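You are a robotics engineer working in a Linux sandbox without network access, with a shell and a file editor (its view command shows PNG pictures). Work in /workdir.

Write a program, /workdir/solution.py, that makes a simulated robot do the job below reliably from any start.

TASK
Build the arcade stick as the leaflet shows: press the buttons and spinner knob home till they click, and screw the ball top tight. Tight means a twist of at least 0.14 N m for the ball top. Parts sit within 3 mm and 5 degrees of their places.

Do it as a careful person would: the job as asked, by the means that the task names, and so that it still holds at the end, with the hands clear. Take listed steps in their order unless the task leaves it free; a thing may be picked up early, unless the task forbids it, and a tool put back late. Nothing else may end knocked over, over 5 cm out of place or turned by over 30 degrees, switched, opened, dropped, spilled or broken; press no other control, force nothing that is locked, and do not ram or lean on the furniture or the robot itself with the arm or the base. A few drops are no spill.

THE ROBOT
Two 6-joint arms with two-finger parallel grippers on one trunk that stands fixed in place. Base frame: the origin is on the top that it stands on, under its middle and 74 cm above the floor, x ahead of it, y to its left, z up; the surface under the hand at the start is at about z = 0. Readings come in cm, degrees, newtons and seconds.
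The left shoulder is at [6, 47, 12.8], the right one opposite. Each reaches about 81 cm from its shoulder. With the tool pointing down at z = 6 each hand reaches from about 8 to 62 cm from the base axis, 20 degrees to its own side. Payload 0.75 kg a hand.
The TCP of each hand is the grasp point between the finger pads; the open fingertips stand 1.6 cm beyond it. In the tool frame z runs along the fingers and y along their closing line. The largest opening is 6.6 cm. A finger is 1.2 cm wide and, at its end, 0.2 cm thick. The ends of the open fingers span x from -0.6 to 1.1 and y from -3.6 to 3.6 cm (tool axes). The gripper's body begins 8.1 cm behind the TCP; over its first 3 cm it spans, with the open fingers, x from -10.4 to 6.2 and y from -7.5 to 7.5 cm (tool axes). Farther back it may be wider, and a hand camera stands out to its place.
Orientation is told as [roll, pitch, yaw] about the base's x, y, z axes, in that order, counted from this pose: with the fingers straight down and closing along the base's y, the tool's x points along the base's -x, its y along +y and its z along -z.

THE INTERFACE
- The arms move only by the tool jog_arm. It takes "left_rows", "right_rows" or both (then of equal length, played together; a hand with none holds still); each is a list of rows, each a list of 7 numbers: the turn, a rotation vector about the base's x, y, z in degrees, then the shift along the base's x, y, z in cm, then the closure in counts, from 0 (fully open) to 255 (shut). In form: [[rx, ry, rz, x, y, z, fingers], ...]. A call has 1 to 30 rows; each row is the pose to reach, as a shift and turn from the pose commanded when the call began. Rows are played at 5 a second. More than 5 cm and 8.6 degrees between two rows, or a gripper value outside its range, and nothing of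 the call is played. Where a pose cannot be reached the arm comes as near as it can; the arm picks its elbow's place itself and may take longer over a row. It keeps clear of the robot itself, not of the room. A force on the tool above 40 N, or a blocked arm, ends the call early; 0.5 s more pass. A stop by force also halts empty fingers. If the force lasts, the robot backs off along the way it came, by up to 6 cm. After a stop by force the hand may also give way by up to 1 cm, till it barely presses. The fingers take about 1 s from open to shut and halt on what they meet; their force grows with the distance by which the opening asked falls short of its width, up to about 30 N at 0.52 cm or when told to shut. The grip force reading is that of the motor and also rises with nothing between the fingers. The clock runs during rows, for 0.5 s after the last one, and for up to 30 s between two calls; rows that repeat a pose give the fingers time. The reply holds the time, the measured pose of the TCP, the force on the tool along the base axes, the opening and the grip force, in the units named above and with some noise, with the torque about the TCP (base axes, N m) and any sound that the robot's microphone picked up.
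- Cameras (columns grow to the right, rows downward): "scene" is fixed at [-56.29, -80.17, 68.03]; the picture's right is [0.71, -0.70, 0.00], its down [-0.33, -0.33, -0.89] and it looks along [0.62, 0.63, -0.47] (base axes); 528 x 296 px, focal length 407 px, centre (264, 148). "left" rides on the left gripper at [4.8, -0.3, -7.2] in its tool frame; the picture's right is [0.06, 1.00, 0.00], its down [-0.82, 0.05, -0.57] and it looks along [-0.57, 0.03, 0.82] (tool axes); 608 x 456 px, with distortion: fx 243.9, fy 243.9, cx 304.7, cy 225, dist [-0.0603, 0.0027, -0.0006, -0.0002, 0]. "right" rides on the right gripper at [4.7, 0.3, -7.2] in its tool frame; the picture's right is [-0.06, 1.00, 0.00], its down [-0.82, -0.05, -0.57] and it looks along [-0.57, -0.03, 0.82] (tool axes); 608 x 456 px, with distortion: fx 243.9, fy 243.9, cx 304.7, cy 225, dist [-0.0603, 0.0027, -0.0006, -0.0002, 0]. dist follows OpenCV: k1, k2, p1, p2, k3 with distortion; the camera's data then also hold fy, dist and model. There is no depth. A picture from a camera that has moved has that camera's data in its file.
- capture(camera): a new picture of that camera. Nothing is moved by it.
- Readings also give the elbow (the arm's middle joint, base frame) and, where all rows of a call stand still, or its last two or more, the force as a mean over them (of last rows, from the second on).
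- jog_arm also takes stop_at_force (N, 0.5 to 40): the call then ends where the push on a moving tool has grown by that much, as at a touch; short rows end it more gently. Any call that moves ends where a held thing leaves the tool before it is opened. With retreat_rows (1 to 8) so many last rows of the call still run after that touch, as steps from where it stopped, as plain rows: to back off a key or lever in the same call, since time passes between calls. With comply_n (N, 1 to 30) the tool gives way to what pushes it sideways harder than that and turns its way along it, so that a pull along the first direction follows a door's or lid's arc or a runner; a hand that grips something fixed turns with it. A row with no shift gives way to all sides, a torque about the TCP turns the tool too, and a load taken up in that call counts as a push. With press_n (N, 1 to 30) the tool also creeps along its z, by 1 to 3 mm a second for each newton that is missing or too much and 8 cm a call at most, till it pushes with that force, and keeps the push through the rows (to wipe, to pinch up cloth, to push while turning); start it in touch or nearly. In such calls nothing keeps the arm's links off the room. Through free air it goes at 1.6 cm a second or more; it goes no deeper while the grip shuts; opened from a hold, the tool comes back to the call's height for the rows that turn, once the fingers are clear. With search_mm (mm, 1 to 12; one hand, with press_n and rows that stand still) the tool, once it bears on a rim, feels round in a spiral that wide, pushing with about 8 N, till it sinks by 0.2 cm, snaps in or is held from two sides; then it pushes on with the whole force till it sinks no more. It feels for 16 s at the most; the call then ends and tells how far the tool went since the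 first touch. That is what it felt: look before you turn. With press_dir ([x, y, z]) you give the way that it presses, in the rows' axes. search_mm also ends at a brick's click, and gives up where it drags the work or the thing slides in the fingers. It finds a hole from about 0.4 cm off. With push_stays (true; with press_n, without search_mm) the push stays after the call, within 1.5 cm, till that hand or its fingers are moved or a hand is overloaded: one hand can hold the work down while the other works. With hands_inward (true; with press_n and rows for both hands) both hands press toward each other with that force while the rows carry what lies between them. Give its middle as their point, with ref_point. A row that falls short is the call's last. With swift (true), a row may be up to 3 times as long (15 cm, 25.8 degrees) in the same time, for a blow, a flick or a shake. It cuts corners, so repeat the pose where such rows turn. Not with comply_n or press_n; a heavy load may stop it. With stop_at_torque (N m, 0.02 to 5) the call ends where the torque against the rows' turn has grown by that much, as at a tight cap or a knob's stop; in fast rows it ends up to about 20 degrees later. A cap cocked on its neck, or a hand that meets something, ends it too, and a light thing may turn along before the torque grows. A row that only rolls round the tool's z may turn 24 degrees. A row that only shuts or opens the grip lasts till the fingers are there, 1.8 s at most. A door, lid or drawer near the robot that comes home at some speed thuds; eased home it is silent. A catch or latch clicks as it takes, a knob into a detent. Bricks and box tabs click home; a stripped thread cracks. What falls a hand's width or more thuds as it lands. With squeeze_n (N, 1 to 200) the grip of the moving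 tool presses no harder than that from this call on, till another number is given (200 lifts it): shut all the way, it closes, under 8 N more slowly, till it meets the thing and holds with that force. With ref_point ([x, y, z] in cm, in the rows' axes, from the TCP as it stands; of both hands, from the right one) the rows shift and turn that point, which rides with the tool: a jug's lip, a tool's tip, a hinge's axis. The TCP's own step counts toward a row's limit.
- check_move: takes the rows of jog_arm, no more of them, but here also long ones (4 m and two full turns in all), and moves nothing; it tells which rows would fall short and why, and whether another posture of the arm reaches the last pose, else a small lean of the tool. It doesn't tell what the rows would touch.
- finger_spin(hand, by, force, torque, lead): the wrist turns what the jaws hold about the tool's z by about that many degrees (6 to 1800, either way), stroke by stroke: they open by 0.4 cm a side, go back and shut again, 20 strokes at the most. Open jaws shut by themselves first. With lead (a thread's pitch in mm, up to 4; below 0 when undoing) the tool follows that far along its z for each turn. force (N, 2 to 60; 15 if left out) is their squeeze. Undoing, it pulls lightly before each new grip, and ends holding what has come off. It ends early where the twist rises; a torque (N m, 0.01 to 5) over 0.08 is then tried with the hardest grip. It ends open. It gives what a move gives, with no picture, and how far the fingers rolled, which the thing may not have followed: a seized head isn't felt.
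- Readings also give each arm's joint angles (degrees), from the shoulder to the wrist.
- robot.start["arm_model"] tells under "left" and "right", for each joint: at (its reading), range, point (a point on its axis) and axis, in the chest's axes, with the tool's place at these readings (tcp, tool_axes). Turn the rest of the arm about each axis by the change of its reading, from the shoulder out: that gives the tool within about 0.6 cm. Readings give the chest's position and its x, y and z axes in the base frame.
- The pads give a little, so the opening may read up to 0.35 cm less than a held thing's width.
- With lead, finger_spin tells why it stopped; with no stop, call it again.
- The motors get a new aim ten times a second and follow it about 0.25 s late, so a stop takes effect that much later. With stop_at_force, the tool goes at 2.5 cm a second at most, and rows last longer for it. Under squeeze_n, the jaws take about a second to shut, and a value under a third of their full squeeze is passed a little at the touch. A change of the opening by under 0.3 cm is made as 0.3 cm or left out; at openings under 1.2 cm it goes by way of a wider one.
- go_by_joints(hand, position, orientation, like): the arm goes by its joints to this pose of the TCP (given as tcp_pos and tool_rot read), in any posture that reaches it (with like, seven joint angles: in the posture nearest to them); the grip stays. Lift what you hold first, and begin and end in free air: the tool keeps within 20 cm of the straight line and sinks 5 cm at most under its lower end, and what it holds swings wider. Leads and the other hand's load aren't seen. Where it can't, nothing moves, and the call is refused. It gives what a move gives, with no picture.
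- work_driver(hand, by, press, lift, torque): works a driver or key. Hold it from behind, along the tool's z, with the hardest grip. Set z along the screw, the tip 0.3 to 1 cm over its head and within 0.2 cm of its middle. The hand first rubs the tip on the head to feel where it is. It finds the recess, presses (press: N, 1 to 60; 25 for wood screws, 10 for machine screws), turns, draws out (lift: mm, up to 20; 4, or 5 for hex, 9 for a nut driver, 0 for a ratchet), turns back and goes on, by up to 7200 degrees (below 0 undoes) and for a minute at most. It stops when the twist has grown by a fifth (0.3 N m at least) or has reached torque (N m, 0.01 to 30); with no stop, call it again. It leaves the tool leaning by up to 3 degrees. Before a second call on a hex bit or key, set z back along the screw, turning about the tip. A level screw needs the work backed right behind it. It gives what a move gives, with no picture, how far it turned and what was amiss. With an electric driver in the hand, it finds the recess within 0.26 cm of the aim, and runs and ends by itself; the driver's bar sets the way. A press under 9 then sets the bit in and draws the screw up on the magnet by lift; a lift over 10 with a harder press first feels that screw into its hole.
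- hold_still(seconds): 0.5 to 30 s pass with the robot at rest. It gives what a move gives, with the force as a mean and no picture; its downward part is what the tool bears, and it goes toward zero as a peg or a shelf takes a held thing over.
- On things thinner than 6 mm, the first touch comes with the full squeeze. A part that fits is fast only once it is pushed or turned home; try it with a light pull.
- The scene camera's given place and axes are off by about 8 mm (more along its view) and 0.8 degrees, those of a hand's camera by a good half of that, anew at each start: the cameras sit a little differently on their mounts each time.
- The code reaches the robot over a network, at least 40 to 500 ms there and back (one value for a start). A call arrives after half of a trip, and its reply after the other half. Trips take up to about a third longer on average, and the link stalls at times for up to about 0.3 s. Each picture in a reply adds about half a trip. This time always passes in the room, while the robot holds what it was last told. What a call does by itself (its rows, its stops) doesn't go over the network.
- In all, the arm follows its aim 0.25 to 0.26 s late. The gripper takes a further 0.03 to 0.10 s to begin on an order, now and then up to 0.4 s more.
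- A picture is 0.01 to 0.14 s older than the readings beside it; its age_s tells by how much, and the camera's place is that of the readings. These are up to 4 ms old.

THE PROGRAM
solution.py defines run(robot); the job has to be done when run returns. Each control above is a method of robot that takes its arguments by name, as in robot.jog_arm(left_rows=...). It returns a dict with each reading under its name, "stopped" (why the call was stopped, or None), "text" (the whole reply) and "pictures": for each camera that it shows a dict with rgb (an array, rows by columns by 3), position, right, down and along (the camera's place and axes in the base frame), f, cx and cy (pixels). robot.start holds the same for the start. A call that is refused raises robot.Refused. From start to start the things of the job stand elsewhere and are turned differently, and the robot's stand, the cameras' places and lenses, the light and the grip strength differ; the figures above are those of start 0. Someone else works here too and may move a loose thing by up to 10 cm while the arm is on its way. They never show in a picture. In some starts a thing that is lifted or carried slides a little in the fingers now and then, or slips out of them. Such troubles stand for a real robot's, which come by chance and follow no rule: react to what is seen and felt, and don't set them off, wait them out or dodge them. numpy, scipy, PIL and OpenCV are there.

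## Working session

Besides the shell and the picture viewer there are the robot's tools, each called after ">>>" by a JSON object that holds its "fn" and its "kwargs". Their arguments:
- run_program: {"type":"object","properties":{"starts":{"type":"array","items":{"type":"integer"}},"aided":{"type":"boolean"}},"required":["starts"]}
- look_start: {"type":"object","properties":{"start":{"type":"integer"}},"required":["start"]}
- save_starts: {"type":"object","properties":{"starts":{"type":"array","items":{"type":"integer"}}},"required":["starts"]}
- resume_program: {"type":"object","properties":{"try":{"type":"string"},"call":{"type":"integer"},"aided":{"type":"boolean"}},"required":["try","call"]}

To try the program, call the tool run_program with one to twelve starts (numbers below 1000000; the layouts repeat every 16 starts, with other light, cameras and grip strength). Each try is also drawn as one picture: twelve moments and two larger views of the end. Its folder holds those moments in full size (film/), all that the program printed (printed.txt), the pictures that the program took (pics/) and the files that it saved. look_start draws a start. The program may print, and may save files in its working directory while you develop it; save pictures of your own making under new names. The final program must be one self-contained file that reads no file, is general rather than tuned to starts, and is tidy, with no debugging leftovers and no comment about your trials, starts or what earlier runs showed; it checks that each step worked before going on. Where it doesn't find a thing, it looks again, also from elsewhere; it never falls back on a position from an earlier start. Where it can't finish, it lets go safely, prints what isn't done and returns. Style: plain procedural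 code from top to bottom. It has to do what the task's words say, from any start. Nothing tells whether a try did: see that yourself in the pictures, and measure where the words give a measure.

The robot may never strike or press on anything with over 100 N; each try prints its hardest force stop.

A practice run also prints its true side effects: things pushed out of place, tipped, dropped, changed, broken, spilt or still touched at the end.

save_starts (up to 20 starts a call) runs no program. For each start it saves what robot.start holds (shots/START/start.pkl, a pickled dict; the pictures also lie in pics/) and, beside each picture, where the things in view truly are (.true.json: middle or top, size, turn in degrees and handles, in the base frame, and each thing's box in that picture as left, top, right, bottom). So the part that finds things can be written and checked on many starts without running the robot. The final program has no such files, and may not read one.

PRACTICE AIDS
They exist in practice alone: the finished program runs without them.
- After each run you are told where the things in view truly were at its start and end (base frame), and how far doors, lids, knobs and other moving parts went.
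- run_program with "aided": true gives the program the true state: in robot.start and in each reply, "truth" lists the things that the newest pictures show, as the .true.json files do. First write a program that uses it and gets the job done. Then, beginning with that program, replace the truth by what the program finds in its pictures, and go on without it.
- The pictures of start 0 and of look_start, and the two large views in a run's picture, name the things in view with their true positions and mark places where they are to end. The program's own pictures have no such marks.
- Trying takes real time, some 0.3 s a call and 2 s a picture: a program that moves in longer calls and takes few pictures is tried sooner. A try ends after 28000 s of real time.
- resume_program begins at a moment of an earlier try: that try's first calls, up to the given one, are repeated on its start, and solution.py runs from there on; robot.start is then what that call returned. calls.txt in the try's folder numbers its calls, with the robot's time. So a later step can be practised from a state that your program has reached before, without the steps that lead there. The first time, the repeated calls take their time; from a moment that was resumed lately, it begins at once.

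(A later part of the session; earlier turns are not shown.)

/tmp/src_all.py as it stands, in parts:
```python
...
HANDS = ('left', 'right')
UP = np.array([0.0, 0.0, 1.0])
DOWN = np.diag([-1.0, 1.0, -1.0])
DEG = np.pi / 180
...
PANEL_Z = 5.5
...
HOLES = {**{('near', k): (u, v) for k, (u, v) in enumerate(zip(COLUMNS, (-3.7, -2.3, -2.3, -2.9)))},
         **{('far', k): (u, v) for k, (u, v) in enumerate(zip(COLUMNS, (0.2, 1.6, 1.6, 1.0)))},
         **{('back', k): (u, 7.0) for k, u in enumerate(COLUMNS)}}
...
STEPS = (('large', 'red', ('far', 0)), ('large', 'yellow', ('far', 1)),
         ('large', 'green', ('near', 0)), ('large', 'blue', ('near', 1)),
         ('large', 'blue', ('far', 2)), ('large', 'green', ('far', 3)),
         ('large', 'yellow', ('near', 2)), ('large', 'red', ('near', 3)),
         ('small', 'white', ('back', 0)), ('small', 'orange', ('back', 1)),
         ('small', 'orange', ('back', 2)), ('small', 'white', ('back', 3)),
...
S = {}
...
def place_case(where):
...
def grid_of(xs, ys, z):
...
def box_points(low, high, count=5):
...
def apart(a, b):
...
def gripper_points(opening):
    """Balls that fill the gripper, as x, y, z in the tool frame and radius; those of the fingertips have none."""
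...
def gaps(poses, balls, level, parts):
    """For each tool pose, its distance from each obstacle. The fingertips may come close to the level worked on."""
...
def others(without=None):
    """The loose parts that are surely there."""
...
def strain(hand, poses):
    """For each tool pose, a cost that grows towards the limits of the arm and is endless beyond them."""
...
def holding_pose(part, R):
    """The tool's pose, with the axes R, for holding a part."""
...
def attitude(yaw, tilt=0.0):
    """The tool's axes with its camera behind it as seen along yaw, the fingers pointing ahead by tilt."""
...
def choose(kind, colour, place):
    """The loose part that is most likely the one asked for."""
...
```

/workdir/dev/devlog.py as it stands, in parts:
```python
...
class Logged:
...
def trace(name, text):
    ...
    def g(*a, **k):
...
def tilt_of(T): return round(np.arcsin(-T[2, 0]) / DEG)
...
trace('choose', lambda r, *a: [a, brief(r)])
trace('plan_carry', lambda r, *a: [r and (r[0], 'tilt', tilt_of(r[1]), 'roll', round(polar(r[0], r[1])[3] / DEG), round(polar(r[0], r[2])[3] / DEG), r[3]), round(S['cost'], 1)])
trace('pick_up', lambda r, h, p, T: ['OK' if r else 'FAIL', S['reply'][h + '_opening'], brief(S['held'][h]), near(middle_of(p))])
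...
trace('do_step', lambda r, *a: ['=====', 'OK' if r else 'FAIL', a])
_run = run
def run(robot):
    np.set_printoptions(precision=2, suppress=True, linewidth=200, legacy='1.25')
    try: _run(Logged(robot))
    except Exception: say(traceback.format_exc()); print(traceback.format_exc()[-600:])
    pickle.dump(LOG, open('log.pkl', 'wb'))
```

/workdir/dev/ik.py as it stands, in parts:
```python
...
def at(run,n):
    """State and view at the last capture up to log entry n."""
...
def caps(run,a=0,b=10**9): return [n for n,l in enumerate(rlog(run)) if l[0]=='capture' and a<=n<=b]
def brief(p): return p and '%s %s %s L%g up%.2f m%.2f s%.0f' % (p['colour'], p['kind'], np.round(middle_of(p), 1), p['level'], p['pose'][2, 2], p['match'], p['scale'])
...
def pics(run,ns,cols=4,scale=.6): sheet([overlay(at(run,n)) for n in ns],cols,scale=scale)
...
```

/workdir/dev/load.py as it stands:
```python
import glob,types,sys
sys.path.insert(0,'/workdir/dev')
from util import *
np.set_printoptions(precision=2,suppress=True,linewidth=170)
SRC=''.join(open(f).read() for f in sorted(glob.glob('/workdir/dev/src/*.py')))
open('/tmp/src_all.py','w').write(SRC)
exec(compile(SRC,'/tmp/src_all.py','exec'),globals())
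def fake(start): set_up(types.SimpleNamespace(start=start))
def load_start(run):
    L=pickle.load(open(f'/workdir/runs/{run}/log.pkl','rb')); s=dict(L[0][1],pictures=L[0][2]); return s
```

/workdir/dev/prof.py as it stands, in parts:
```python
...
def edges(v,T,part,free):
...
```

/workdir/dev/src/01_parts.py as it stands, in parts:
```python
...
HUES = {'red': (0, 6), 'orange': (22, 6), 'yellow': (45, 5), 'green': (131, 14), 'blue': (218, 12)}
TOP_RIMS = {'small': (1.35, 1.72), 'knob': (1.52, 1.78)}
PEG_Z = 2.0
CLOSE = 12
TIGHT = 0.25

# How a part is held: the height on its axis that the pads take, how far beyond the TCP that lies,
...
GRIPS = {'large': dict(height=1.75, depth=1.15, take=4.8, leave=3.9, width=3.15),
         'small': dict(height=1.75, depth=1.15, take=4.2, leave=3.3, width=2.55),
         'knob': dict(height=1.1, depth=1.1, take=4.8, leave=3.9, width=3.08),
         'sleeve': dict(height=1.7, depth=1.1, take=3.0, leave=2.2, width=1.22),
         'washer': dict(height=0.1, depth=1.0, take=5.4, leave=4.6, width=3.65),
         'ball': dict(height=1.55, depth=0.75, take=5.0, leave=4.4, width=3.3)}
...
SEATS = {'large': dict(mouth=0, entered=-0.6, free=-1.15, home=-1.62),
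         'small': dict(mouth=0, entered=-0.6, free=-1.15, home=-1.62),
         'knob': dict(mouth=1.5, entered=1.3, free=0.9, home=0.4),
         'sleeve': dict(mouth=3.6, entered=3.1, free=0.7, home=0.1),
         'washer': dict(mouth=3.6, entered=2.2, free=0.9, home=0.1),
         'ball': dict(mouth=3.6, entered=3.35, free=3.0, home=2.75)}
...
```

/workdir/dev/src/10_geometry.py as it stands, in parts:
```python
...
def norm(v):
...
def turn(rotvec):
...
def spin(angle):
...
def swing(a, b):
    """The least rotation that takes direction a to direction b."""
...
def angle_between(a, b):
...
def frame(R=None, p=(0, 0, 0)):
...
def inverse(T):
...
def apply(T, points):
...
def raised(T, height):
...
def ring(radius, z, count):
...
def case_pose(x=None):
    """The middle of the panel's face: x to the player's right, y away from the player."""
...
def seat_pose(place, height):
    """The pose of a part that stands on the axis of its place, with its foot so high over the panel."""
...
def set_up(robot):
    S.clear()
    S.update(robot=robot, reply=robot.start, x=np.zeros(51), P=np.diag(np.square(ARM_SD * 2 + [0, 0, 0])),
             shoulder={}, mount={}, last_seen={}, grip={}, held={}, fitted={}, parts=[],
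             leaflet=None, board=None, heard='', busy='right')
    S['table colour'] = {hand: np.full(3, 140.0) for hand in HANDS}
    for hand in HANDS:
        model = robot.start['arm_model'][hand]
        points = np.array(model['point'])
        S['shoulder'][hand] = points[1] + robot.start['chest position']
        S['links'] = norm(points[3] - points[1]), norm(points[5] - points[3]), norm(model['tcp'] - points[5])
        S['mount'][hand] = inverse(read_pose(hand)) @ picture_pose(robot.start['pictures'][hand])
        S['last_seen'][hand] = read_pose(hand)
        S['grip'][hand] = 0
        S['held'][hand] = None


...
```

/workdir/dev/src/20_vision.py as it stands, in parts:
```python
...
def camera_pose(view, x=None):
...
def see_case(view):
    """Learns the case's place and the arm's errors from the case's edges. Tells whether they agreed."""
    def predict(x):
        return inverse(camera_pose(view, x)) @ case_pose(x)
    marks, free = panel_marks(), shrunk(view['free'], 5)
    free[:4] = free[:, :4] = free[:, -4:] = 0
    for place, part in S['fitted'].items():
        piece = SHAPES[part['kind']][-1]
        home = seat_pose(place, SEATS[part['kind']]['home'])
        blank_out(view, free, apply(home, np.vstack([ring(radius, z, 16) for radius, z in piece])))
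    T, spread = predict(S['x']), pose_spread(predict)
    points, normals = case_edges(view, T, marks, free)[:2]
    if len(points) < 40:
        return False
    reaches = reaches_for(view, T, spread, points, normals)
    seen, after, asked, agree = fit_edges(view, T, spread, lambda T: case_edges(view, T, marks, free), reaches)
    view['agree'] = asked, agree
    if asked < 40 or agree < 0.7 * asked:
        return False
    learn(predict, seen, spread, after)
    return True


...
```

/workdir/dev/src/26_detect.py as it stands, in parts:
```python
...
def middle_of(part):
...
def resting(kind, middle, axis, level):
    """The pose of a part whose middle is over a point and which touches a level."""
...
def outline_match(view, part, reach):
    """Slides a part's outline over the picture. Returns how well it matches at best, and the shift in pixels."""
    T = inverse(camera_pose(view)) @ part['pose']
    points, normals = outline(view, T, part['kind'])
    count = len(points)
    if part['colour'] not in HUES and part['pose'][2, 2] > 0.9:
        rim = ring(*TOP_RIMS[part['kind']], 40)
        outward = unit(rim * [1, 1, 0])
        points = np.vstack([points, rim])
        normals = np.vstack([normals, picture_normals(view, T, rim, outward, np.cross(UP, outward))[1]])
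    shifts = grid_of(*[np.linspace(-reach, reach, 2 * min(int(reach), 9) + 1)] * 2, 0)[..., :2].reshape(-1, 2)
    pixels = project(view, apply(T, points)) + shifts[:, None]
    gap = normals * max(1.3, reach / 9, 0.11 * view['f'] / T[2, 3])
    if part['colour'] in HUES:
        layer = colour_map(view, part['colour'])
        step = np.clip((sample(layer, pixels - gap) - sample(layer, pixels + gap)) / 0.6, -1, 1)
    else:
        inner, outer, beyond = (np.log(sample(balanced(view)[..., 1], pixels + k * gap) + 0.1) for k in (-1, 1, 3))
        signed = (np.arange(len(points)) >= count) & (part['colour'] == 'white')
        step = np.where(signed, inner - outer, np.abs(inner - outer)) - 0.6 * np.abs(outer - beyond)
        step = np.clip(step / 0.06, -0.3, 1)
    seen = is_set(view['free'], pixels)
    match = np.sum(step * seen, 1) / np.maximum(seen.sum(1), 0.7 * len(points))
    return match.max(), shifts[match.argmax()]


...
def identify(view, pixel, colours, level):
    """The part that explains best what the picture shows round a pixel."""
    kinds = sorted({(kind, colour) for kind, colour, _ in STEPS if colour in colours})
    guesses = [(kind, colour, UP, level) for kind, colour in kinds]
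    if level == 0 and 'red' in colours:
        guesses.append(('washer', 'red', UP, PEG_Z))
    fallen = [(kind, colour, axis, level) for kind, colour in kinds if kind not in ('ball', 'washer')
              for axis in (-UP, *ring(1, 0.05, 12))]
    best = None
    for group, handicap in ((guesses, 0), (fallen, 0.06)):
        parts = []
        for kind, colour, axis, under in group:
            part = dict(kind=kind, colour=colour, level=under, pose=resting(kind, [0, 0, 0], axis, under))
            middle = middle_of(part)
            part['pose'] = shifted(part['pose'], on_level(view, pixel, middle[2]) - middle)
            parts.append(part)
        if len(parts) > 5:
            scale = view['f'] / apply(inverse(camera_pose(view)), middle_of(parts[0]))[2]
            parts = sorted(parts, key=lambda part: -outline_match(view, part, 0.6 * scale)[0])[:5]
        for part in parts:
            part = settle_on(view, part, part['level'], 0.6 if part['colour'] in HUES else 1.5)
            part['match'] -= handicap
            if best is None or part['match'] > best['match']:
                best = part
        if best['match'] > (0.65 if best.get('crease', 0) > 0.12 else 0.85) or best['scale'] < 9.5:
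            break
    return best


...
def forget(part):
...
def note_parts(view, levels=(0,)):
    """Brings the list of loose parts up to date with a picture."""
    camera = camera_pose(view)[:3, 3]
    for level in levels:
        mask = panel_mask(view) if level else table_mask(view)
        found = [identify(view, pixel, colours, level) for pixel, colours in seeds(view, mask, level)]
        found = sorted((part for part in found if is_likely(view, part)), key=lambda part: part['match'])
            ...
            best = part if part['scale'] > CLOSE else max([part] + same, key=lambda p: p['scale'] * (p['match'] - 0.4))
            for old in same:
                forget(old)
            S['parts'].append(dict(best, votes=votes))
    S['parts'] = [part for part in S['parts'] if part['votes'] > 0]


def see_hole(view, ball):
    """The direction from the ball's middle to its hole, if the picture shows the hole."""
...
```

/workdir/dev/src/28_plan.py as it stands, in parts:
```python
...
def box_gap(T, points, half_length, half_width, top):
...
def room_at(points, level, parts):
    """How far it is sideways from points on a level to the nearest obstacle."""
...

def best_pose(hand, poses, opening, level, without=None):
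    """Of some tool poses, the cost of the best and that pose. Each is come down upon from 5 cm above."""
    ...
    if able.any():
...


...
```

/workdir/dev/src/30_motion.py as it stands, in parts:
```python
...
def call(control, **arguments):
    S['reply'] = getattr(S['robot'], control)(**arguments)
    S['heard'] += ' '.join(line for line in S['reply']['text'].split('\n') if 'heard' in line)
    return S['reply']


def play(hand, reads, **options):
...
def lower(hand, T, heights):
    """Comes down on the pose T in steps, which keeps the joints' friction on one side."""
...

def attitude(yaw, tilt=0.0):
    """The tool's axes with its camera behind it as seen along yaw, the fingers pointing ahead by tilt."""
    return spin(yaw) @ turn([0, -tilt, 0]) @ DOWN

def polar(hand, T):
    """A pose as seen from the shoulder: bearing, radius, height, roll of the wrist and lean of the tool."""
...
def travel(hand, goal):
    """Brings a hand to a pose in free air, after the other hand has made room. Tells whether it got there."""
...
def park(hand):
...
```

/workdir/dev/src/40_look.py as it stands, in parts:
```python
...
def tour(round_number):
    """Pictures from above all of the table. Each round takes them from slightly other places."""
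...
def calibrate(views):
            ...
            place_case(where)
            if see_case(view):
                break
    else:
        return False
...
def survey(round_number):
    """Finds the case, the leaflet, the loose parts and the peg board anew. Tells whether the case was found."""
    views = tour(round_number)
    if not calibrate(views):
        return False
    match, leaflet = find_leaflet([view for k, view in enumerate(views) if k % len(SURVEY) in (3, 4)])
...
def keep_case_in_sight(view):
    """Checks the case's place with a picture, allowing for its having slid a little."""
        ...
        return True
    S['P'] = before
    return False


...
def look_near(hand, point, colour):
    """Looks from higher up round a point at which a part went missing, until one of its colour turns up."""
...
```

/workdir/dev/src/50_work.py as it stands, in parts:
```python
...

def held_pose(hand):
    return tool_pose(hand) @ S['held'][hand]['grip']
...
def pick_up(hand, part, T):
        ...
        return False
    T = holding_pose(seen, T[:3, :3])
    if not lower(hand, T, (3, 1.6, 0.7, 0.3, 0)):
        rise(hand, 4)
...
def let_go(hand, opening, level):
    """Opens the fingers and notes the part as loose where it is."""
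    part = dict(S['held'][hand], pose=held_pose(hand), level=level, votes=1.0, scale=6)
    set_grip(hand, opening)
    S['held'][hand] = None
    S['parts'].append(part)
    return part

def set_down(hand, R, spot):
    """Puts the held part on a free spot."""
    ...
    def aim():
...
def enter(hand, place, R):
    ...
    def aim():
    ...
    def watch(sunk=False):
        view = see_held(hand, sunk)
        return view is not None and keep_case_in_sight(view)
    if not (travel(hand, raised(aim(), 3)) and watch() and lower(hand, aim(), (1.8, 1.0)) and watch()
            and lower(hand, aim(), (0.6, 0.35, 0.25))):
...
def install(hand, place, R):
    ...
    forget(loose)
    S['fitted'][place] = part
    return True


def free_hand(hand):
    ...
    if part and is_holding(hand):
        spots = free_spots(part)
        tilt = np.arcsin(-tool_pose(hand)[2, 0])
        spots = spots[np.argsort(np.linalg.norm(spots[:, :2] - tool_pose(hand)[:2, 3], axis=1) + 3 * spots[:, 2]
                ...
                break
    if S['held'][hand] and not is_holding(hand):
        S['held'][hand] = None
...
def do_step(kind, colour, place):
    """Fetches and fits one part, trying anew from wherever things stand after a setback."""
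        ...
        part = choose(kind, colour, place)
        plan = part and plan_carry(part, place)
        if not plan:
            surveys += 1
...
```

```bash
cd /workdir/dev; cat src/24_room.py | head -60; python -c "
from ik import *
c=caps('016_start1',401,442)
pics('016_start1',[c[3],c[4],c[13],c[14]],2,.9)
v=at('016_start1',526)
p=choose('small','orange',('back',1));print(brief(p))
print([ (brief(q)) for q in S['parts'] if apart(p,q)<10])
print([t for t in v['truth'] if 'leaf' in t['name']], S['leaflet'])
for h in HANDS:
  for tilt in (0,14,30,40):
    poses=np.array([holding_pose(p,attitude(y,tilt*DEG)) for y in np.arange(0,360,10)*DEG])
    st=strain(h,poses);g=gaps(poses,gripper_points(4.2),0,others(p));ok=np.isfinite(st)
    if ok.any(): k=np.argmax(np.where(ok,g.min(1),-99));print(h,tilt,ok.sum(),k*10,g[k].round(1))
    else: print(h,tilt,'no reach')
"
```

```text
# ---------------------------------------------------------------- the leaflet and the peg board

def grid_of(xs, ys, z):
    return np.stack(np.broadcast_arrays(xs[:, None], ys[None], float(z)), -1)


def box_points(low, high, count=5):
    return np.stack(np.meshgrid(*np.linspace(low, high, count).T), -1).reshape(-1, 3)


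def blank_out(view, mask, points):
    """Clears from a mask what a convex body covers in the picture."""
    points = apply(inverse(camera_pose(view)), points)
    ahead = points[:, 2] > 0.4 * np.hypot(points[:, 0], points[:, 1])
    if ahead.sum() > 2:
        paint(mask, project(view, points[ahead]), 0)


def find_leaflet(views):
    """Matches the leaflet's print on all the leaning planes ahead. Returns the match and the middle of its foot."""
    pattern = np.full((300, 420), 1.0, np.float32)
    for shade, corners in LEAFLET_PRINT:
        cv2.fillConvexPoly(pattern, np.int32(np.reshape(corners, (-1, 2)) * 10 + [210, 0]), shade)
    pattern = cv2.resize(pattern, (42, 30), interpolation=cv2.INTER_AREA)
    up, across = np.meshgrid(np.arange(30) + 0.5, np.arange(-60, 60) + 0.5, indexing='ij')
    face = np.stack([up * np.cos(LEAFLET_LEAN), -across, up * np.sin(LEAFLET_LEAN)], -1)
    shades = [cv2.GaussianBlur(view['image'].mean(-1), (0, 0), 2) for view in views]
    cameras = [inverse(camera_pose(view)) for view in views]
    best = (0, None)
    for yaw in np.arange(-30, 31, 2.5) * DEG:
        for distance in np.arange(32, 72, 0.7):
            T = frame(spin(yaw), spin(yaw) @ [distance, 0, 0])
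            pixels = [project(view, apply(camera @ T, face)) for view, camera in zip(views, cameras)]
            seen = np.array([is_set(view['free'], p) for view, p in zip(views, pixels)])
            strip = np.sum(seen * [sample(shade, p) for shade, p in zip(shades, pixels)], 0) / (seen.sum(0) + 1e-3)
            strip[~seen.any(0)] = strip.mean()
            match = cv2.matchTemplate(strip.astype(np.float32), pattern, cv2.TM_CCOEFF_NORMED)[0]
            if match.max() > best[0]:
                best = (match.max(), T @ frame(None, [0, 39 - match.argmax(), 0]))
    return best


def table_mask(view):
    """The part of the picture in which the table top may be seen."""
    mask = view['free'].copy()
    blank_out(view, mask, apply(case_pose(), box_points([-16.6, -10.4, -PANEL_Z], [16.6, 10.4, 0.2], 9)))
    if S['leaflet'] is not None:
        corners = box_points([-0.7, -22, 0], [20, 22, 27], 9)
        corners[:, 2] = np.minimum(corners[:, 2], (corners[:, 0] + 0.7) * np.tan(LEAFLET_LEAN))
        blank_out(view, mask, apply(S['leaflet'], corners))
    for x, y, radius, height in posts():
        blank_out(view, mask, np.vstack([ring(radius, z, 16) for z in (0, height)]) + [x, y, 0])
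    return mask


def posts():
    """The robot's own feet as upright cylinders: x, y, radius and height."""
    return [(0, 0, 5.3, 9)] + [(*S['shoulder'][hand][:2], 9.5, 5) for hand in HANDS]
orange small [49.3  2.9  1.2] L0 up1.00 m0.89 s6
['orange small [49.3  2.9  1.2] L0 up1.00 m0.89 s6']
[] [[ 0.98  0.17  0.   54.96]
 [-0.17  0.98  0.   -5.63]
 [ 0.    0.    1.    0.  ]
 [ 0.    0.    0.    1.  ]]
left 0 no reach
left 14 10 330 [ 2.3 12.7 -0.4  3.8  4.4  0.5  4.6  5.9  6.2  8.2  8.6  8.4  8.8 10.2 10.6 11.5 11.9 13.4 13.8  4.1  3.6  7.1 11. ]
left 30 14 250 [ 2.1 10.6 -0.4  1.7  1.6  3.1  7.9  9.7 10.1 11.3 11.7 13.  13.4 13.9 14.4 14.4 14.8 16.6 17.   8.   7.7  5.9 11.8]
left 40 14 250 [ 1.8 10.  -0.2  1.4  0.7  4.1  9.4 11.8 12.3 13.7 14.1 14.9 15.3 16.1 16.6 16.8 17.2 20.4 20.8 18.9 19.4 22.3 22.7  8.6  8.6  4.8 11.8 24.2]
right 0 no reach
right 14 no reach
right 30 9 90 [ 2.1 13.2 -1.   8.8  1.6  1.2  6.   4.2  4.1  4.3  4.6  7.5  8.   7.4  7.8  7.1  7.5  9.6 10.   1.7  1.2 11.7 14.9]
right 40 11 100 [ 1.8 11.5 -0.8  8.3 -0.3  2.   6.9  5.2  5.6  4.5  4.9  9.   9.4  8.3  8.7  6.4  6.8  9.5  9.9  9.6 10.  12.2 12.6  0.3 -0.3 14.5 17.1 15.8]
```

View /workdir/pics/a.png

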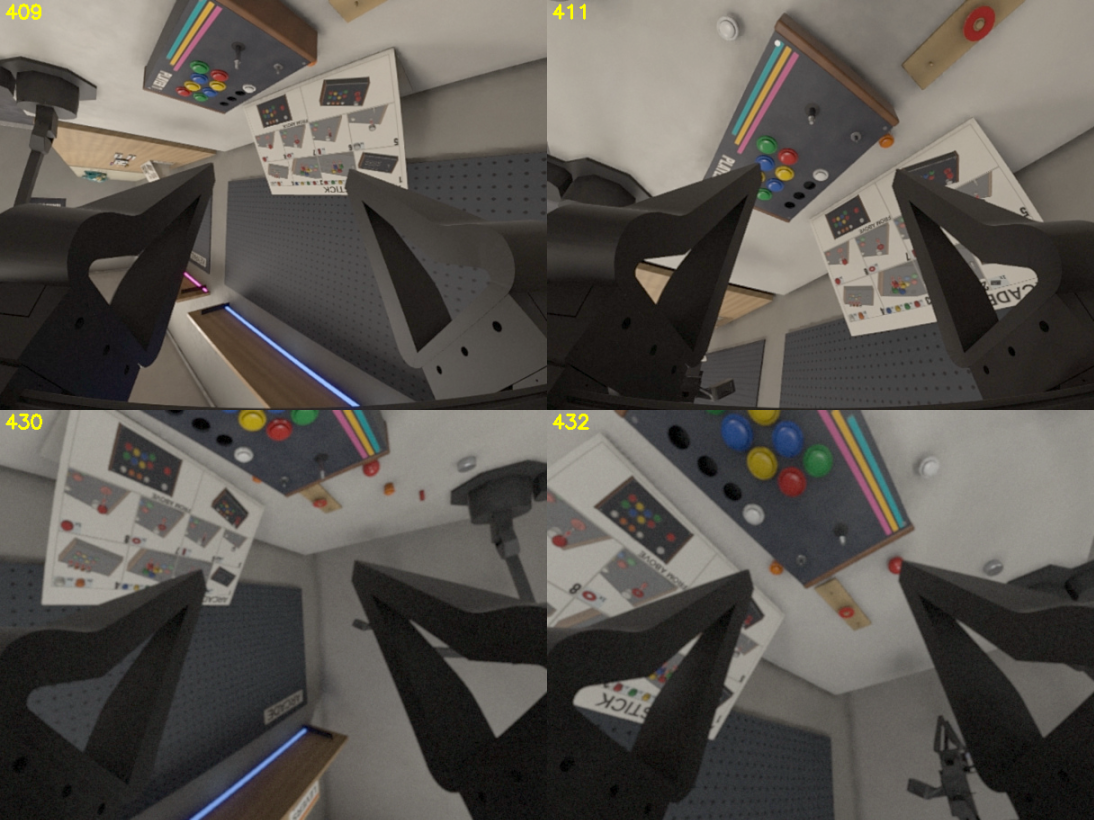

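```bash
cd /workdir/dev; head -24 ../runs/016_start1/say.txt | cut -c1-100; cat load.py; python -c "
import pickle
L=pickle.load(open('/tmp/lay.pkl','rb'));print(type(L));
for t in L[1]: print(t if not isinstance(t,dict) else (t['name'],t['centre']))
"; grep -l lay.pkl *.py; cp /tmp/lay.pkl /workdir/dev/lay.pkl
```

```text
44 99s survey True [ 35.33  -8.37 269.38] [54.96 -5.63] [45.13 21.87] 
    grey knob [44.4 10.6  0.9] L0 up1.00 m0.46 s6 v0.0 
    red sleeve [23.6 37.6  1.2] L0 up1.00 m0.81 s7 v0.8 
    orange small [29.7 28.4  1.2] L0 up1.00 m0.90 s7 v1.0 
    red large [30.5 16.1  1.2] L0 up1.00 m0.95 s6 v1.0 
    grey knob [14.4 29.2  0.9] L0 up1.00 m0.73 s6 v0.7 
    orange small [49.2  2.8  1.2] L0 up1.00 m0.87 s6 v1.0 
    red washer [45.1 21.9  2.1] L2 up1.00 m0.98 s7 v1.0 
    blue large [ 13.2 -23.5   1.2] L0 up1.00 m0.82 s7 v1.0 
    white small [16.   2.5  1.2] L0 up1.00 m0.80 s6 v1.0 
    green large [ 59.  -36.2   1.2] L0 up1.00 m0.74 s6 v1.0 
    green large [ 31.8 -30.9   1.2] L0 up1.00 m0.75 s7 v1.0 
    white small [18.6 -5.6  1.2] L0 up1.00 m0.78 s7 v1.0 
    red large [ 34.  -45.    1.2] L0 up1.00 m0.81 s7 v1.0 
    yellow large [ 30.2 -37.8   1.2] L0 up1.00 m0.83 s7 v1.0 
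    red large [ 38.  -32.    1.2] L0 up1.00 m0.84 s7 v1.0 
    yellow large [ 44.6 -40.6   1.2] L0 up1.00 m0.92 s7 v1.0 
    blue large [ 27.1 -44.4   1.2] L0 up1.00 m0.91 s7 v1.0
44 99s choose ('large', 'red', ('far', 0)) red large [30.5 16.1  1.2] L0 up1.00 m0.95 s6 v1.0
44 99s plan_carry ('left', 'tilt', 7, 'roll', 2, -77, array([12.  , -4.  ,  0.  ,  5.25])) 3.1
47 129s pick_up FAIL 4.8 None ('ball ', [29.6, 16.4, 1.6], 0)
47 129s choose ('large', 'red', ('far', 0)) red large [ 38.  -32.    1.2] L0 up1.00 m0.84 s7 v1.0
47 129s plan_carry ('right', 'tilt', 0, 'roll', 5, -3, None) 0.0
58 152s pick_up OK 3.15 red large [ 37.9 -32.    1.1] L0 up1.00 m1.00 s16 v1.0 ('large', [37.2, -31.
import glob,types,sys
sys.path.insert(0,'/workdir/dev')
from util import *
np.set_printoptions(precision=2,suppress=True,linewidth=170)
SRC=''.join(open(f).read() for f in sorted(glob.glob('/workdir/dev/src/*.py')))
open('/tmp/src_all.py','w').write(SRC)
exec(compile(SRC,'/tmp/src_all.py','exec'),globals())
def fake(start): set_up(types.SimpleNamespace(start=start))
def load_start(run):
    L=pickle.load(open(f'/workdir/runs/{run}/log.pkl','rb')); s=dict(L[0][1],pictures=L[0][2]); return s
<class 'dict'>
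('arcade stick case', [34.8, -8.0, 4.6])
('dust washer', [44.3, 22.3, 2.1])
('large arcade button', [37.6, -31.6, 1.2])
('large arcade button', [31.6, -30.5, 1.2])
('large arcade button', [29.9, -37.5, 1.2])
('large arcade button', [26.9, -44.1, 1.2])
('large arcade button', [12.9, -23.3, 1.2])
('large arcade button', [44.4, -40.1, 1.2])
('large arcade button', [58.7, -35.5, 1.2])
('large arcade button', [33.9, -44.7, 1.2])
('small arcade button', [18.1, -5.4, 1.2])
('small arcade button', [48.5, 3.5, 1.2])
('small arcade button', [28.8, 28.7, 1.2])
('small arcade button', [15.3, 2.6, 1.2])
('ball top', [29.6, 16.4, 1.6])
('peg board', [44.3, 22.3, 1.2])
('leaflet', [64.2, -6.5, 13.3])
('shaft sleeve', [22.5, 37.8, 1.3])
('spinner knob', [13.4, 29.4, 0.9])
lay.py
t10.py
t11.py
```

```bash
cd /workdir/dev; cp -r src /tmp/src_bak1; python - <<'EOF'
import re
def sub(f, a, b, n=1):
    s=open('src/'+f).read(); assert s.count(a)>=1,(f,a); open('src/'+f,'w').write(s.replace(a,b,n))
s=open('src/28_plan.py').read()
i=s.index('def best_pose(')
s=s[:i]+'''def costs_of(hand, poses, opening, level, without=None):
    """What each of some tool poses costs in strain and in nearness to obstacles. Each is come down upon from above."""
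    poses = np.array(poses)
    cost = np.maximum(strain(hand, poses), strain(hand, poses + frame(None, 5 * UP) - np.eye(4)))
    able = np.isfinite(cost)
    if able.any():
        gap = gaps(poses[able], gripper_points(opening), level, others(without))
        crowding = np.sum(3 * np.maximum(1.1 - gap, 0) ** 2 + 40 * np.maximum(0.1 - gap, 0), 1)
        cost[able] += np.where(gap.min(1) < -0.6, np.inf, crowding)
    return cost


def holding_pose(part, R):
    """The tool's pose, with the axes R, for holding a part."""
    grip = GRIPS[part['kind']]
    T = frame(R, apply(part['pose'], [0, 0, grip['height']]) - R @ [0.25, 0, grip['depth']])
    lowest = apply(T, box_points([0, -grip['take'] / 2, 1.6], [0.9, grip['take'] / 2, 1.6], 2))[:, 2].min()
    floor = 0 if part['level'] == PEG_Z else part['level']
    return raised(T, max(floor + (-0.05 if part['kind'] == 'washer' else 0.15) - lowest, 0))


def lean_of(part):
    return angle_between(part['pose'][:3, 2], UP)


def best_hold(hand, part, leans, opening, without, yaw_step=10):
    """The cost and the pose of the best way to hold an upright part with the tool leaning so.

    On the panel, the camera should face the panel's middle.
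    """
    poses = np.array([holding_pose(part, attitude(yaw, *leans)) for yaw in np.arange(0, 360, yaw_step) * DEG])
    cost = costs_of(hand, poses, GRIPS[part['kind']][opening], part['level'], without)
    if part['level'] == PANEL_Z:
        cost += np.maximum(box_gap(case_pose(), poses[:, :3, 3] + 7 * poses[:, :3, 0], 11, 5, 99), 0) ** 2 / 30
    return cost.min(), poses[cost.argmin()]


def free_spots(part, hands):
    """Spots on the table and on the panel where these hands may set a part down, the best first: x, y, level, cost."""
    table = grid_of(np.arange(8, 50, 2.0), np.arange(-42, 43, 2.0), 0).reshape(-1, 3)
    panel = apply(case_pose(), grid_of(np.arange(-13, 13.1, 1.3), np.arange(-7.6, 7.7, 1.9), 0).reshape(-1, 3))
    holes = np.array([seat_pose(place, 0)[:3, 3] for place in HOLES])
    panel = panel[np.linalg.norm(panel[:, None] - holes, axis=-1).min(1) > 3.6]
    spots = []
    for points, level, least in ((table, 0, 3.5), (panel, PANEL_Z, 2.2)):
        room = room_at(points, level, others(part))
        cost = 0.1 * level + 0.2 * np.maximum(7 - room, 0) + 0.003 * np.linalg.norm(points - middle_of(part), axis=1)
        spots += list(np.c_[points[:, :2], np.full(len(points), level), cost][room > least])
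    spots = np.array(spots)
    radii = np.linalg.norm(spots[:, None, :2] - np.array([S['shoulder'][hand][:2] for hand in hands]), axis=-1)
    return spots[np.argsort(np.sum(np.maximum(np.abs(radii - 42) - 9, 0) ** 2, 1) / 14 + spots[:, 3])]


def set_at(part, spot, axis=UP):
    return dict(part, level=spot[2], pose=resting(part['kind'], spot[:3], axis, spot[2]))


def plan_carry(part, place):
    """How to bring an upright part to its place, or to a spot from which a hand can.

    Returns the hand, its pose for taking, its pose for putting, and the spot, which is None for the place itself.
    """
    goal = dict(part, level=PANEL_Z, pose=seat_pose(place, SEATS[part['kind']]['free']))
    ways = [(hand, (tilt * DEG, side * DEG)) for hand in HANDS for side in (0, -15, 15)
            for tilt in (0, 7, 14, 22, 30, 40, -12, -24)]
    square = [way for way in ways if way[1][1] == 0]
    takes = {way: best_hold(way[0], part, way[1], 'take', part) for way in ways}
    puts = {way: best_hold(way[0], goal, way[1], 'leave', part) for way in square}
    take_cost = {way: takes[way][0] + np.sum(np.square(np.array(way[1]) / [30, 10] / DEG)) for way in ways}
    put_cost = {way: puts[way][0] + (way[1][0] / ((1 if place == 'ball' else 15) * DEG)) ** 2 for way in square}
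    way = min(square, key=lambda way: take_cost[way] + put_cost[way])
    best = take_cost[way] + put_cost[way], (way[0], takes[way][1], puts[way][1], None)
    penalty = 50 if part['kind'] == 'washer' else 2
    if best[0] > min(take_cost.values()) + min(put_cost.values()) + penalty:
        firsts, seconds = (sorted(cost, key=cost.get)[:4] for cost in (take_cost, put_cost))
        for spot in free_spots(part, (firsts[0][0], seconds[0][0]))[:12]:
            holds = {way: best_hold(way[0], set_at(part, spot), way[1], 'take', part, 20) for way in set(firsts + seconds)}
            way = min(firsts, key=lambda way: take_cost[way] + holds[way][0])
            cost = take_cost[way] + holds[way][0] + min(holds[way][0] + put_cost[way] for way in seconds) + spot[3]
            if cost + penalty < best[0]:
                best = cost + penalty, (way[0], takes[way][1], holds[way][1], spot)
    S['cost'] = best[0]
    return best[1] if np.isfinite(best[0]) else None


def plan_turn(part):
    """How to turn a fallen part towards upright: it is taken with the tool tilted one way and set down with it
    tilted the other way. Returns the same as plan_carry.
    """
    axis, lean = part['pose'][:3, 2], lean_of(part)
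    enough = 0 if lean < 110 * DEG else lean / 2 if part['kind'] == 'ball' else 90 * DEG
    yaws = np.arctan2(axis[1], axis[0]) + np.arange(0, 360, 30 if lean > 165 * DEG else 180) * DEG
    tilts = np.arange(-42, 50, 7) * DEG
    opening = GRIPS[part['kind']]['take']
    best = (np.inf, None)
    for hand in HANDS:
        takes = np.array([holding_pose(part, attitude(yaw, tilt)) for yaw in yaws for tilt in tilts])
        take_cost = costs_of(hand, takes, opening, part['level'], part)
        if np.isinf(take_cost.min()):
            continue
        in_tool = takes[:, :3, :3].transpose(0, 2, 1) @ axis
        left = np.arccos(np.clip(in_tool @ np.array([attitude(0, tilt)[2] for tilt in tilts]).T, -1, 1))
        turn_cost = take_cost[:, None] + (np.maximum(left - enough, 0) / (8 * DEG)) ** 2
        spots = free_spots(part, (hand,))
        for spot in spots[spots[:, 2] == 0][:40:5]:
            puts = [best_hold(hand, set_at(part, spot), (tilt, 0), 'take', part, 30) for tilt in tilts]
            cost = turn_cost + [put[0] for put in puts] + spot[3]
            take, put = np.unravel_index(cost.argmin(), cost.shape)
            if cost.min() < best[0]:
                best = cost.min(), (hand, takes[take], puts[put][1], spot)
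    S['cost'] = best[0]
    return best[1]
'''
open('src/28_plan.py','w').write(s)

sub('30_motion.py','''def attitude(yaw, tilt=0.0):
    """The tool's axes with its camera behind it as seen along yaw, the fingers pointing ahead by tilt."""
    return spin(yaw) @ turn([0, -tilt, 0]) @ DOWN''','''def attitude(yaw, tilt=0.0, side=0.0):
    """The tool's axes with its camera behind it as seen along yaw, the fingers pointing ahead by tilt and aside."""
    return spin(yaw) @ turn([side, -tilt, 0]) @ DOWN''')
sub('30_motion.py','''    S['reply'] = getattr(S['robot'], control)(**arguments)
''','''    try:
        S['reply'] = getattr(S['robot'], control)(**arguments)
    except S['robot'].Refused:
        return dict(S['reply'], stopped='refused')
''')
sub('20_vision.py','''    """Learns the case's place and the arm's errors from the case's edges. Tells whether they agreed."""''','''    """Learns the case's place and the arm's errors from its edges. Tells whether they agree; None if few are in view."""''')
sub('20_vision.py','''    if len(points) < 40:
        return False''','''    if len(points) < 40:
        return None''')
sub('20_vision.py','''    if asked < 40 or agree < 0.7 * asked:''','''    if asked < 25 or agree < 0.7 * asked:''')
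sub('40_look.py','''    if see_case(view):
        return True
    before''','''    if see_case(view) is not False:
        return True
    before''')
sub('40_look.py','''    S['P'] = before
    return False''','''    S['P'] = before
    S['doubts'] += 1
    return False''')
sub('40_look.py','''    views = tour(round_number)
''','''    views = tour(round_number)
    S['doubts'] = 0
''')
sub('10_geometry.py',"leaflet=None, board=None, heard='', busy='right')","leaflet=None, board=None, heard='', busy='right', dropped=set(), doubts=0)")
sub('26_detect.py','''    if part['colour'] not in HUES and part['pose'][2, 2] > 0.9:
        rim = ring(*TOP_RIMS[part['kind']], 40)''','''    if part['colour'] not in HUES:
        rim = ring(*FACE_RIMS[part['kind']][int(inverse(T)[2, 3] > 1)], 40)''')
sub('01_parts.py',"TOP_RIMS = {'small': (1.35, 1.72), 'knob': (1.52, 1.78)}","FACE_RIMS = {'small': ((1.14, 0.05), (1.35, 1.72)), 'knob': ((1.57, 0.03), (1.52, 1.78))}")
sub('26_detect.py','''              for axis in (-UP, *ring(1, 0.05, 12))]''','''              for axis in (*ring(1, 0.05, 12), -UP) if kind != 'sleeve' or axis[2] > 0]''')
sub('26_detect.py','''((guesses, 0), (fallen, 0.06))''','''((guesses, 0), (fallen, 0.04 if S['dropped'] & set(colours) else 0.22))''')
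sub('26_detect.py','''            for old in same:
                forget(old)
''','''            if best is part and part['kind'] == 'ball':
                best = as_rolled(view, part, [old for old in same if old['kind'] == 'ball'])
            for old in same:
                forget(old)
''')
s=open('src/26_detect.py').read()
s+='''

def as_rolled(view, ball, earlier):
    """The ball turned as its hole shows, or else as it was known to lie."""
    camera, middle = camera_pose(view)[:3, 3], middle_of(ball)
    hole = see_hole(view, ball) if ball['scale'] > CLOSE else None
    if hole is None:
        hole = -earlier[0]['pose'][:3, 2] if earlier else -UP
        if hole[2] < -0.9 or (ball['scale'] > CLOSE and angle_between(hole, camera - middle) < 40 * DEG):
            return ball
    middle = middle + 0.17 * (camera - middle) / (camera - middle)[2]
    return dict(ball, pose=resting('ball', middle, -hole, ball['level']))
'''
open('src/26_detect.py','w').write(s)

f='50_work.py'
sub(f,'''    T = holding_pose(seen, T[:3, :3])
''','''    veer = swing(*(other['pose'][:3, 2] * [1, 1, 0] for other in (part, seen))) if is_lying(part) else np.eye(3)
    T = holding_pose(seen, veer @ T[:3, :3])
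''')
sub(f,'''def held_pose(hand):''','''def is_lying(part):
    return FALLEN < lean_of(part) < 165 * DEG


def held_pose(hand):''')
sub('01_parts.py','TIGHT = 0.25','TIGHT = 0.25\nFALLEN = 30 * DEG')
sub(f,'''    part = dict(S['held'][hand], pose=held_pose(hand), level=level, votes=1.0, scale=6)
''','''    part = dict(S['held'][hand], pose=held_pose(hand), level=level, votes=1.0, scale=6)
    if lean_of(part) < FALLEN:
        part['pose'] = resting(part['kind'], middle_of(part), UP, level)
''')
sub(f,'''        return view is not None and keep_case_in_sight(view)
    if not (travel''','''        return view is not None and keep_case_in_sight(view) and is_clear()

    def is_clear():
        return np.isfinite(costs_of(hand, [aim()], S['reply'][hand + '_opening'], PANEL_Z)[0])
    if not (is_clear() and travel''')
sub(f,'''    if not (is_clear() and travel(hand, raised(aim(), 3)) and watch() and lower(hand, aim(), (1.8, 1.0)) and watch()
            and lower''','''    if not (is_clear() and travel(hand, raised(aim(), 3)) and watch() and lower(hand, aim(), (1.8, 1.0))
            and watch() and lower''')
s=open('src/'+f).read()
i=s.index('        spots = free_spots(part)\n');j=s.index("    if S['held'][hand] and not is_holding")
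s=s[:i]+'''        across, _, along = part['grip'][:3, 2]
        tilt = np.clip(np.arctan2(-across, -along), -35 * DEG, 42 * DEG)
        for spot in free_spots(dict(part, pose=held_pose(hand)), (hand,)):
            cost, T = best_hold(hand, set_at(part, spot), (tilt, 0), 'take', None, 20)
            if cost < 4:
                set_down(hand, T[:3, :3], spot)
                break
'''+s[j:]
open('src/'+f,'w').write(s)
sub(f,'''        S['held'][hand] = None
        look_near(''','''        S['held'][hand] = None
        S['dropped'].add(part['colour'])
        look_near(''')
sub(f,'''        plan = part and plan_carry(part, place)
        if not plan:''','''        plan = part and (plan_turn(part) if lean_of(part) > FALLEN else plan_carry(part, place))
        if not plan or S['doubts'] > 2:''')
sub(f,'''    S['fitted'][place] = part
''','''    S['fitted'][place] = part
    S['doubts'] = 0
''')
EOF
python - <<'EOF'
s=open('/workdir/dev/devlog.py').read()
s=s.replace("trace('plan_carry', lambda r, *a: [r and (r[0], 'tilt', tilt_of(r[1]), 'roll', round(polar(r[0], r[1])[3] / DEG), round(polar(r[0], r[2])[3] / DEG), r[3]), round(S['cost'], 1)])",
"for _n in ('plan_carry', 'plan_turn'): trace(_n, lambda r, *a: [r and (r[0], 'tilt', tilt_of(r[1]), tilt_of(r[2]), 'side', round(r[1][2, 1], 1), 'roll', round(polar(r[0], r[1])[3] / DEG), round(polar(r[0], r[2])[3] / DEG), r[3]), round(S['cost'], 1)])\ntrace('see_hole', lambda r, v, b: [r, round(float(b['dark']), 2)])")
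s=s.replace("_run = run\n","""_run = run
if 'SNAP' in globals():
    def _run(robot):
        st, reply = pickle.loads(__import__('base64').b64decode(SNAP))
        S.update(dropped=set(), doubts=0); S.update(st); S.update(robot=robot, reply=reply)
        if 'resumed' in globals(): resumed()
        else:
            for step in STEPS:
                if step[2] not in S['fitted'] and not do_step(*step): break
        park(S['busy'])
""")
open('/workdir/dev/devlog.py','w').write(s)
open('/workdir/dev/res.py','w').write('''import sys,pickle,base64,os
L=pickle.load(open(f'/workdir/runs/{sys.argv[1]}/log.pkl','rb'));n=int(sys.argv[2]);assert L[n][0]=='capture',[k for k in range(n-9,n+9) if L[k][0]=='capture']
k=n
while 'left_tcp_pos' not in L[k][2] or L[k][0]=='capture': k-=1
st=pickle.loads(L[n][4]);print(st['held'],len(st['fitted']))
open('/tmp/snap.py','w').write('SNAP = %r\\n'%base64.b64encode(pickle.dumps((st,L[k][2]))))
os.system('/workdir/dev/mk.sh /tmp/snap.py '+' '.join(sys.argv[3:]))
''')
EOF
cat t11.py; sed -n 580,585p ../runs/016_start0/calls.txt | cut -c1-100
```

```text
from ik import *
import time
LAY=pickle.load(open('/tmp/lay.pkl','rb'))
def cached(n):
    V,tr,s=pickle.load(open(f'/tmp/013_start{n}.pkl','rb'));S.clear();S.update(s);S['table colour']={h:np.full(3,140.) for h in HANDS};return V,tr
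RUNS=(17,19,20,23,25,26,29,30)
if __name__=='__main__':
  for n in RUNS:
    V,tr=cached(n);t=time.time()
    m,T=find_leaflet([V[i] for i in(2,3,10,11)]);S['leaflet']=T;B=find_board(V);pickle.dump((T,B),open(f'/tmp/room{n}.pkl','wb'))
    yaw=lambda T:round(np.arctan2(T[1,0],T[0,0])/DEG)
    print(n,round(m,2),apply(T,[9.65,0,0])[:2],yaw(T)-90,B[:2,3],yaw(B),[(t['name'][:4],t['centre'][:2],t['yaw']) for t in tr if t['name'][:4] in('leaf','dust')],round(time.time()-t,1))
580 1062.6 s capture
581 1067.5 s jog_arm
582 1070.0 s jog_arm
583 1070.2 s capture
584 1071.8 s jog_arm
585 1072.0 s capture
```

```bash
cd /workdir/dev; cat lay.py; ls ../shots | tr '\n' ' '; python - <<'EOF'
import json,glob
f=glob.glob('/workdir/shots/1/pics/*scene*.true.json')[0]
d=json.load(open(f));d=d if isinstance(d,list) else list(d.values())[-1]
for t in d:
    if t['name'][:4] in('arca','leaf','peg ','ball'): print(t)
EOF
sed -n 60,90p src/24_room.py
```

```text
import json,glob,pickle,numpy as np,cv2
LAY={}
for k in range(16):
    tr={}
    for f in glob.glob(f'/workdir/shots/{k}/pics/*.true.json'):
        d=json.load(open(f)); d=d if isinstance(d,list) else d.get('things',d)
        for t in d: tr[(t['name'],*t['centre'])]=t
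    LAY[k]=list(tr.values())
for f in glob.glob('/tmp/013_start*.pkl'):
    k=int(f.split('start')[1].split('.')[0])%16
    V,tr,S=pickle.load(open(f,'rb'))
    for t in tr:
        if not any(t['name']==u['name'] and np.hypot(*(np.array(t['centre'][:2])-u['centre'][:2]))<1 for u in LAY[k]): LAY[k].append(t)
pickle.dump(LAY,open('/tmp/lay.pkl','wb'))
ims=[]
for k in range(16):
    s=3;im=np.full((85*s,130*s,3),255,np.uint8)
    P=lambda x,y:(int((65-y)*s),int((75-x)*s))
    for sy in(47,-47): cv2.circle(im,P(6,sy),10*s,(120,120,120),1);cv2.circle(im,P(6,sy),57*s,(200,200,200),1)
    cv2.circle(im,P(0,0),14,(120,120,120),1)
    for t in LAY[k]:
        n=t['name'];c=t['centre']
        if 'case' in n or 'leaf' in n or t['size'][0]>5:
            a=np.radians(t['yaw']);R=np.array([[np.cos(a),-np.sin(a)],[np.sin(a),np.cos(a)]])
            q=np.array([[1,1],[1,-1],[-1,-1],[-1,1]])*t['size'][:2]/2@R.T+c[:2]
            cv2.polylines(im,[np.array([P(*p) for p in q])],True,(0,0,0),1)
            if 'case' in n:
                cv2.circle(im,P(*(R@[-9.8,-1.2]+c[:2])),3,(0,0,255),-1);cv2.circle(im,P(*(R@[-10.5,6.6]+c[:2])),3,(0,0,0),-1)
        else:
            col={'large':(255,0,0),'small':(0,160,255),'spinner':(80,80,80),'ball':(0,0,255),'shaft':(255,0,255),'dust':(0,160,0)}[n.split()[0]]
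            cv2.circle(im,P(*c[:2]),int(t['size'][0]/2*s),col,-1)
    cv2.putText(im,f'{k} n={len(LAY[k])}',(3,12),0,.45,(0,0,0));cv2.rectangle(im,(0,0),(im.shape[1]-1,im.shape[0]-1),(0,0,0));ims.append(im)
cv2.imwrite('/workdir/pics/a.png',np.vstack([np.hstack(ims[i:i+4]) for i in range(0,16,4)]))
print(set(t['name'] for k in LAY for t in LAY[k]))
print([(k,t['tilt']) for k in LAY for t in LAY[k] if t['tilt']>3 and 'leaf' not in t['name']])
0 1 10 11 12 13 14 15 2 3 4 5 6 7 8 9 {'name': 'arcade stick case', 'centre': [34.8, -8.0, 4.6], 'size': [32.4, 20.4, 9.1], 'yaw': -90.0, 'tilt': 0, 'foot_top_z': [0.0, 9.1], 'box': [221, 149, 308, 190]}
{'name': 'ball top', 'centre': [29.6, 16.4, 1.6], 'size': [3.5, 3.5, 3.3], 'yaw': -4.0, 'tilt': 0, 'foot_top_z': [0.0, 3.3]}
{'name': 'peg board', 'centre': [44.3, 22.3, 1.2], 'size': [19.0, 5.4, 2.4], 'yaw': -92.0, 'tilt': 0, 'foot_top_z': [0.0, 2.4], 'box': [227, 144, 249, 153]}
    return [(0, 0, 5.3, 9)] + [(*S['shoulder'][hand][:2], 9.5, 5) for hand in HANDS]


def balanced(view):
    """The picture's colours in units of the table's colour."""
    if 'balanced' not in view:
        pixels = pixels_of(view, grid_of(np.arange(-5, 62.0), np.arange(-60, 60.0), 0))
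        values = sample(view['image'], pixels[is_set(table_mask(view), pixels)])
        values = values[(values.min(1) > 0.6 * values.max(1)) & (values.min(1) > 40)]
        if len(values) > 150:
            S['table colour'][view['hand']] = np.median(values, 0)
        view['balanced'] = (view['image'] / S['table colour'][view['hand']]).astype(np.float32)
    return view['balanced']


def find_board(views, washer):
    """The pose of the wooden board, whose middle peg holds the washer."""
    def wood(T):
        points = apply(T, box_points([-9, -2, 1], [9, 2, 1], 8))
        total = 0
        for view in views:
            pixels = pixels_of(view, points)
            red, green, blue = sample(balanced(view), pixels).T
            total += np.sum(is_set(view['free'], pixels) & (blue < 0.72 * red) & (green > 0.65 * red))
        return total
    return max((frame(spin(yaw), washer[:3, 3] * [1, 1, 0]) for yaw in np.arange(0, 180, 4) * DEG), key=wood)
```

```bash
cd /workdir/dev; cat > t23.py <<'EOF'
from ik import *
import time
LAY=pickle.load(open('lay.pkl','rb'))
KIND={'large':'large','small':'small','spinner':'knob','ball':'ball','shaft':'sleeve','dust':'washer'}
def layout(k):
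    fake(pickle.load(open(f'/workdir/shots/{k}/start.pkl','rb')))
    for t in LAY[k]:
        n,c=t['name'],t['centre']
        if 'case' in n: place_case([c[0],c[1],t['yaw']*DEG])
        elif 'leaf' in n: S['leaflet']=frame(spin((t['yaw']+90)*DEG),[c[0],c[1],0])@frame(None,[-9.65,0,0])
        elif 'peg' in n: S['board']=frame(spin(t['yaw']*DEG),[c[0],c[1],0])
        else:
            kind=KIND[n.split()[0]];lv=PEG_Z if kind=='washer' else 0
            S['parts'].append(dict(kind=kind,colour='red',level=lv,votes=1,pose=resting(kind,c,UP,lv)))
            if kind=='washer' and S['board'] is None: S['board']=frame(spin(t['yaw']*DEG),[c[0],c[1],0])
if __name__=='__main__':
  for k in (list(map(int,sys.argv[1:])) or range(16)):
    layout(k);out=[];t=time.time()
    for kind,colour,place in STEPS:
        p=next((p for p in S['parts'] if p['kind']==kind),None)
        if p is None: out.append('--')
        else:
            r=plan_carry(p,place)
            out.append('NONE' if not r else '%s%s%s%.0f'%(r[0][0],'*' if r[3] is not None else '','s' if abs(r[1][2,1])>.1 else '',S['cost']))
            forget(p)
        S['fitted'][place]=dict(kind=kind,colour=colour)
    print(k,S['leaflet'] is not None,' '.join(out),round(time.time()-t))
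EOF
python t23.py
```

```text
0 False r1 r0 r2 r5 r0 l*4 r4 r2 l1 l2 l*3 r2 l0 l0 l0 -- 4
1 True r0 r0 r1 r5 r0 r1 r6 r2 r0 l*s7 l*2 r1 l3 l1 l1 l2 4
2 False r0 r0 r1 r4 r0 r1 r4 r2 l*3 l*4 l*2 l*3 l1 l0 l0 -- 5
3 False r2 r0 r2 r5 r0 r1 r4 r*s7 l0 l0 l0 l1 l1 l0 l0 l0 4
4 True r0 r0 r1 r5 r0 r1 r4 r2 l*2 l*2 r0 l*4 l*4 l*4 l3 l*3 5
5 False r2 r1 r2 r5 r0 r1 r4 r2 l1 l3 r1 l*3 l0 l0 l0 -- 3
6 False r0 r0 r1 r4 r0 r1 r3 r2 l3 l*4 l*4 l*5 l0 -- l0 l0 4
7 False l0 r2 r*4 r7 l0 r1 r4 r2 l0 l0 l0 l1 l0 l0 l0 l0 4
8 False r*2 r*3 l2 r*6 l2 r2 r5 r2 l1 l2 l3 l5 l0 l0 l0 -- 4
9 False r1 r0 r2 r5 r0 r1 r5 r3 l1 l2 l2 l2 l*4 l1 l0 -- 3
10 False r0 r1 r1 r6 l0 r3 r*7 r*5 l0 l0 l0 l1 l3 l3 l2 l*4 5
11 True r0 r0 r1 r5 r0 r1 -- -- l2 r0 l*2 l*3 l0 -- l0 l0 3
12 False r*2 r*2 l2 r*6 r*2 r2 r5 r2 l0 l0 l1 l2 l0 l0 -- l0 4
13 False r0 r0 r1 r4 r0 r0 r4 r2 l0 l1 l1 l3 l1 l1 l1 l3 4
14 True r*2 r*2 l1 r*6 r*2 r*3 l4 l5 l0 l0 l0 l1 l0 l0 l0 l0 5
15 False r*3 r*2 r*3 r*6 r4 l2 r4 r2 l0 l1 l2 l*4 l0 l0 l0 -- 4
```

```bash
cd /workdir/dev; python res.py 016_start0 583
```

```text
{'left': None, 'right': None} 12
```

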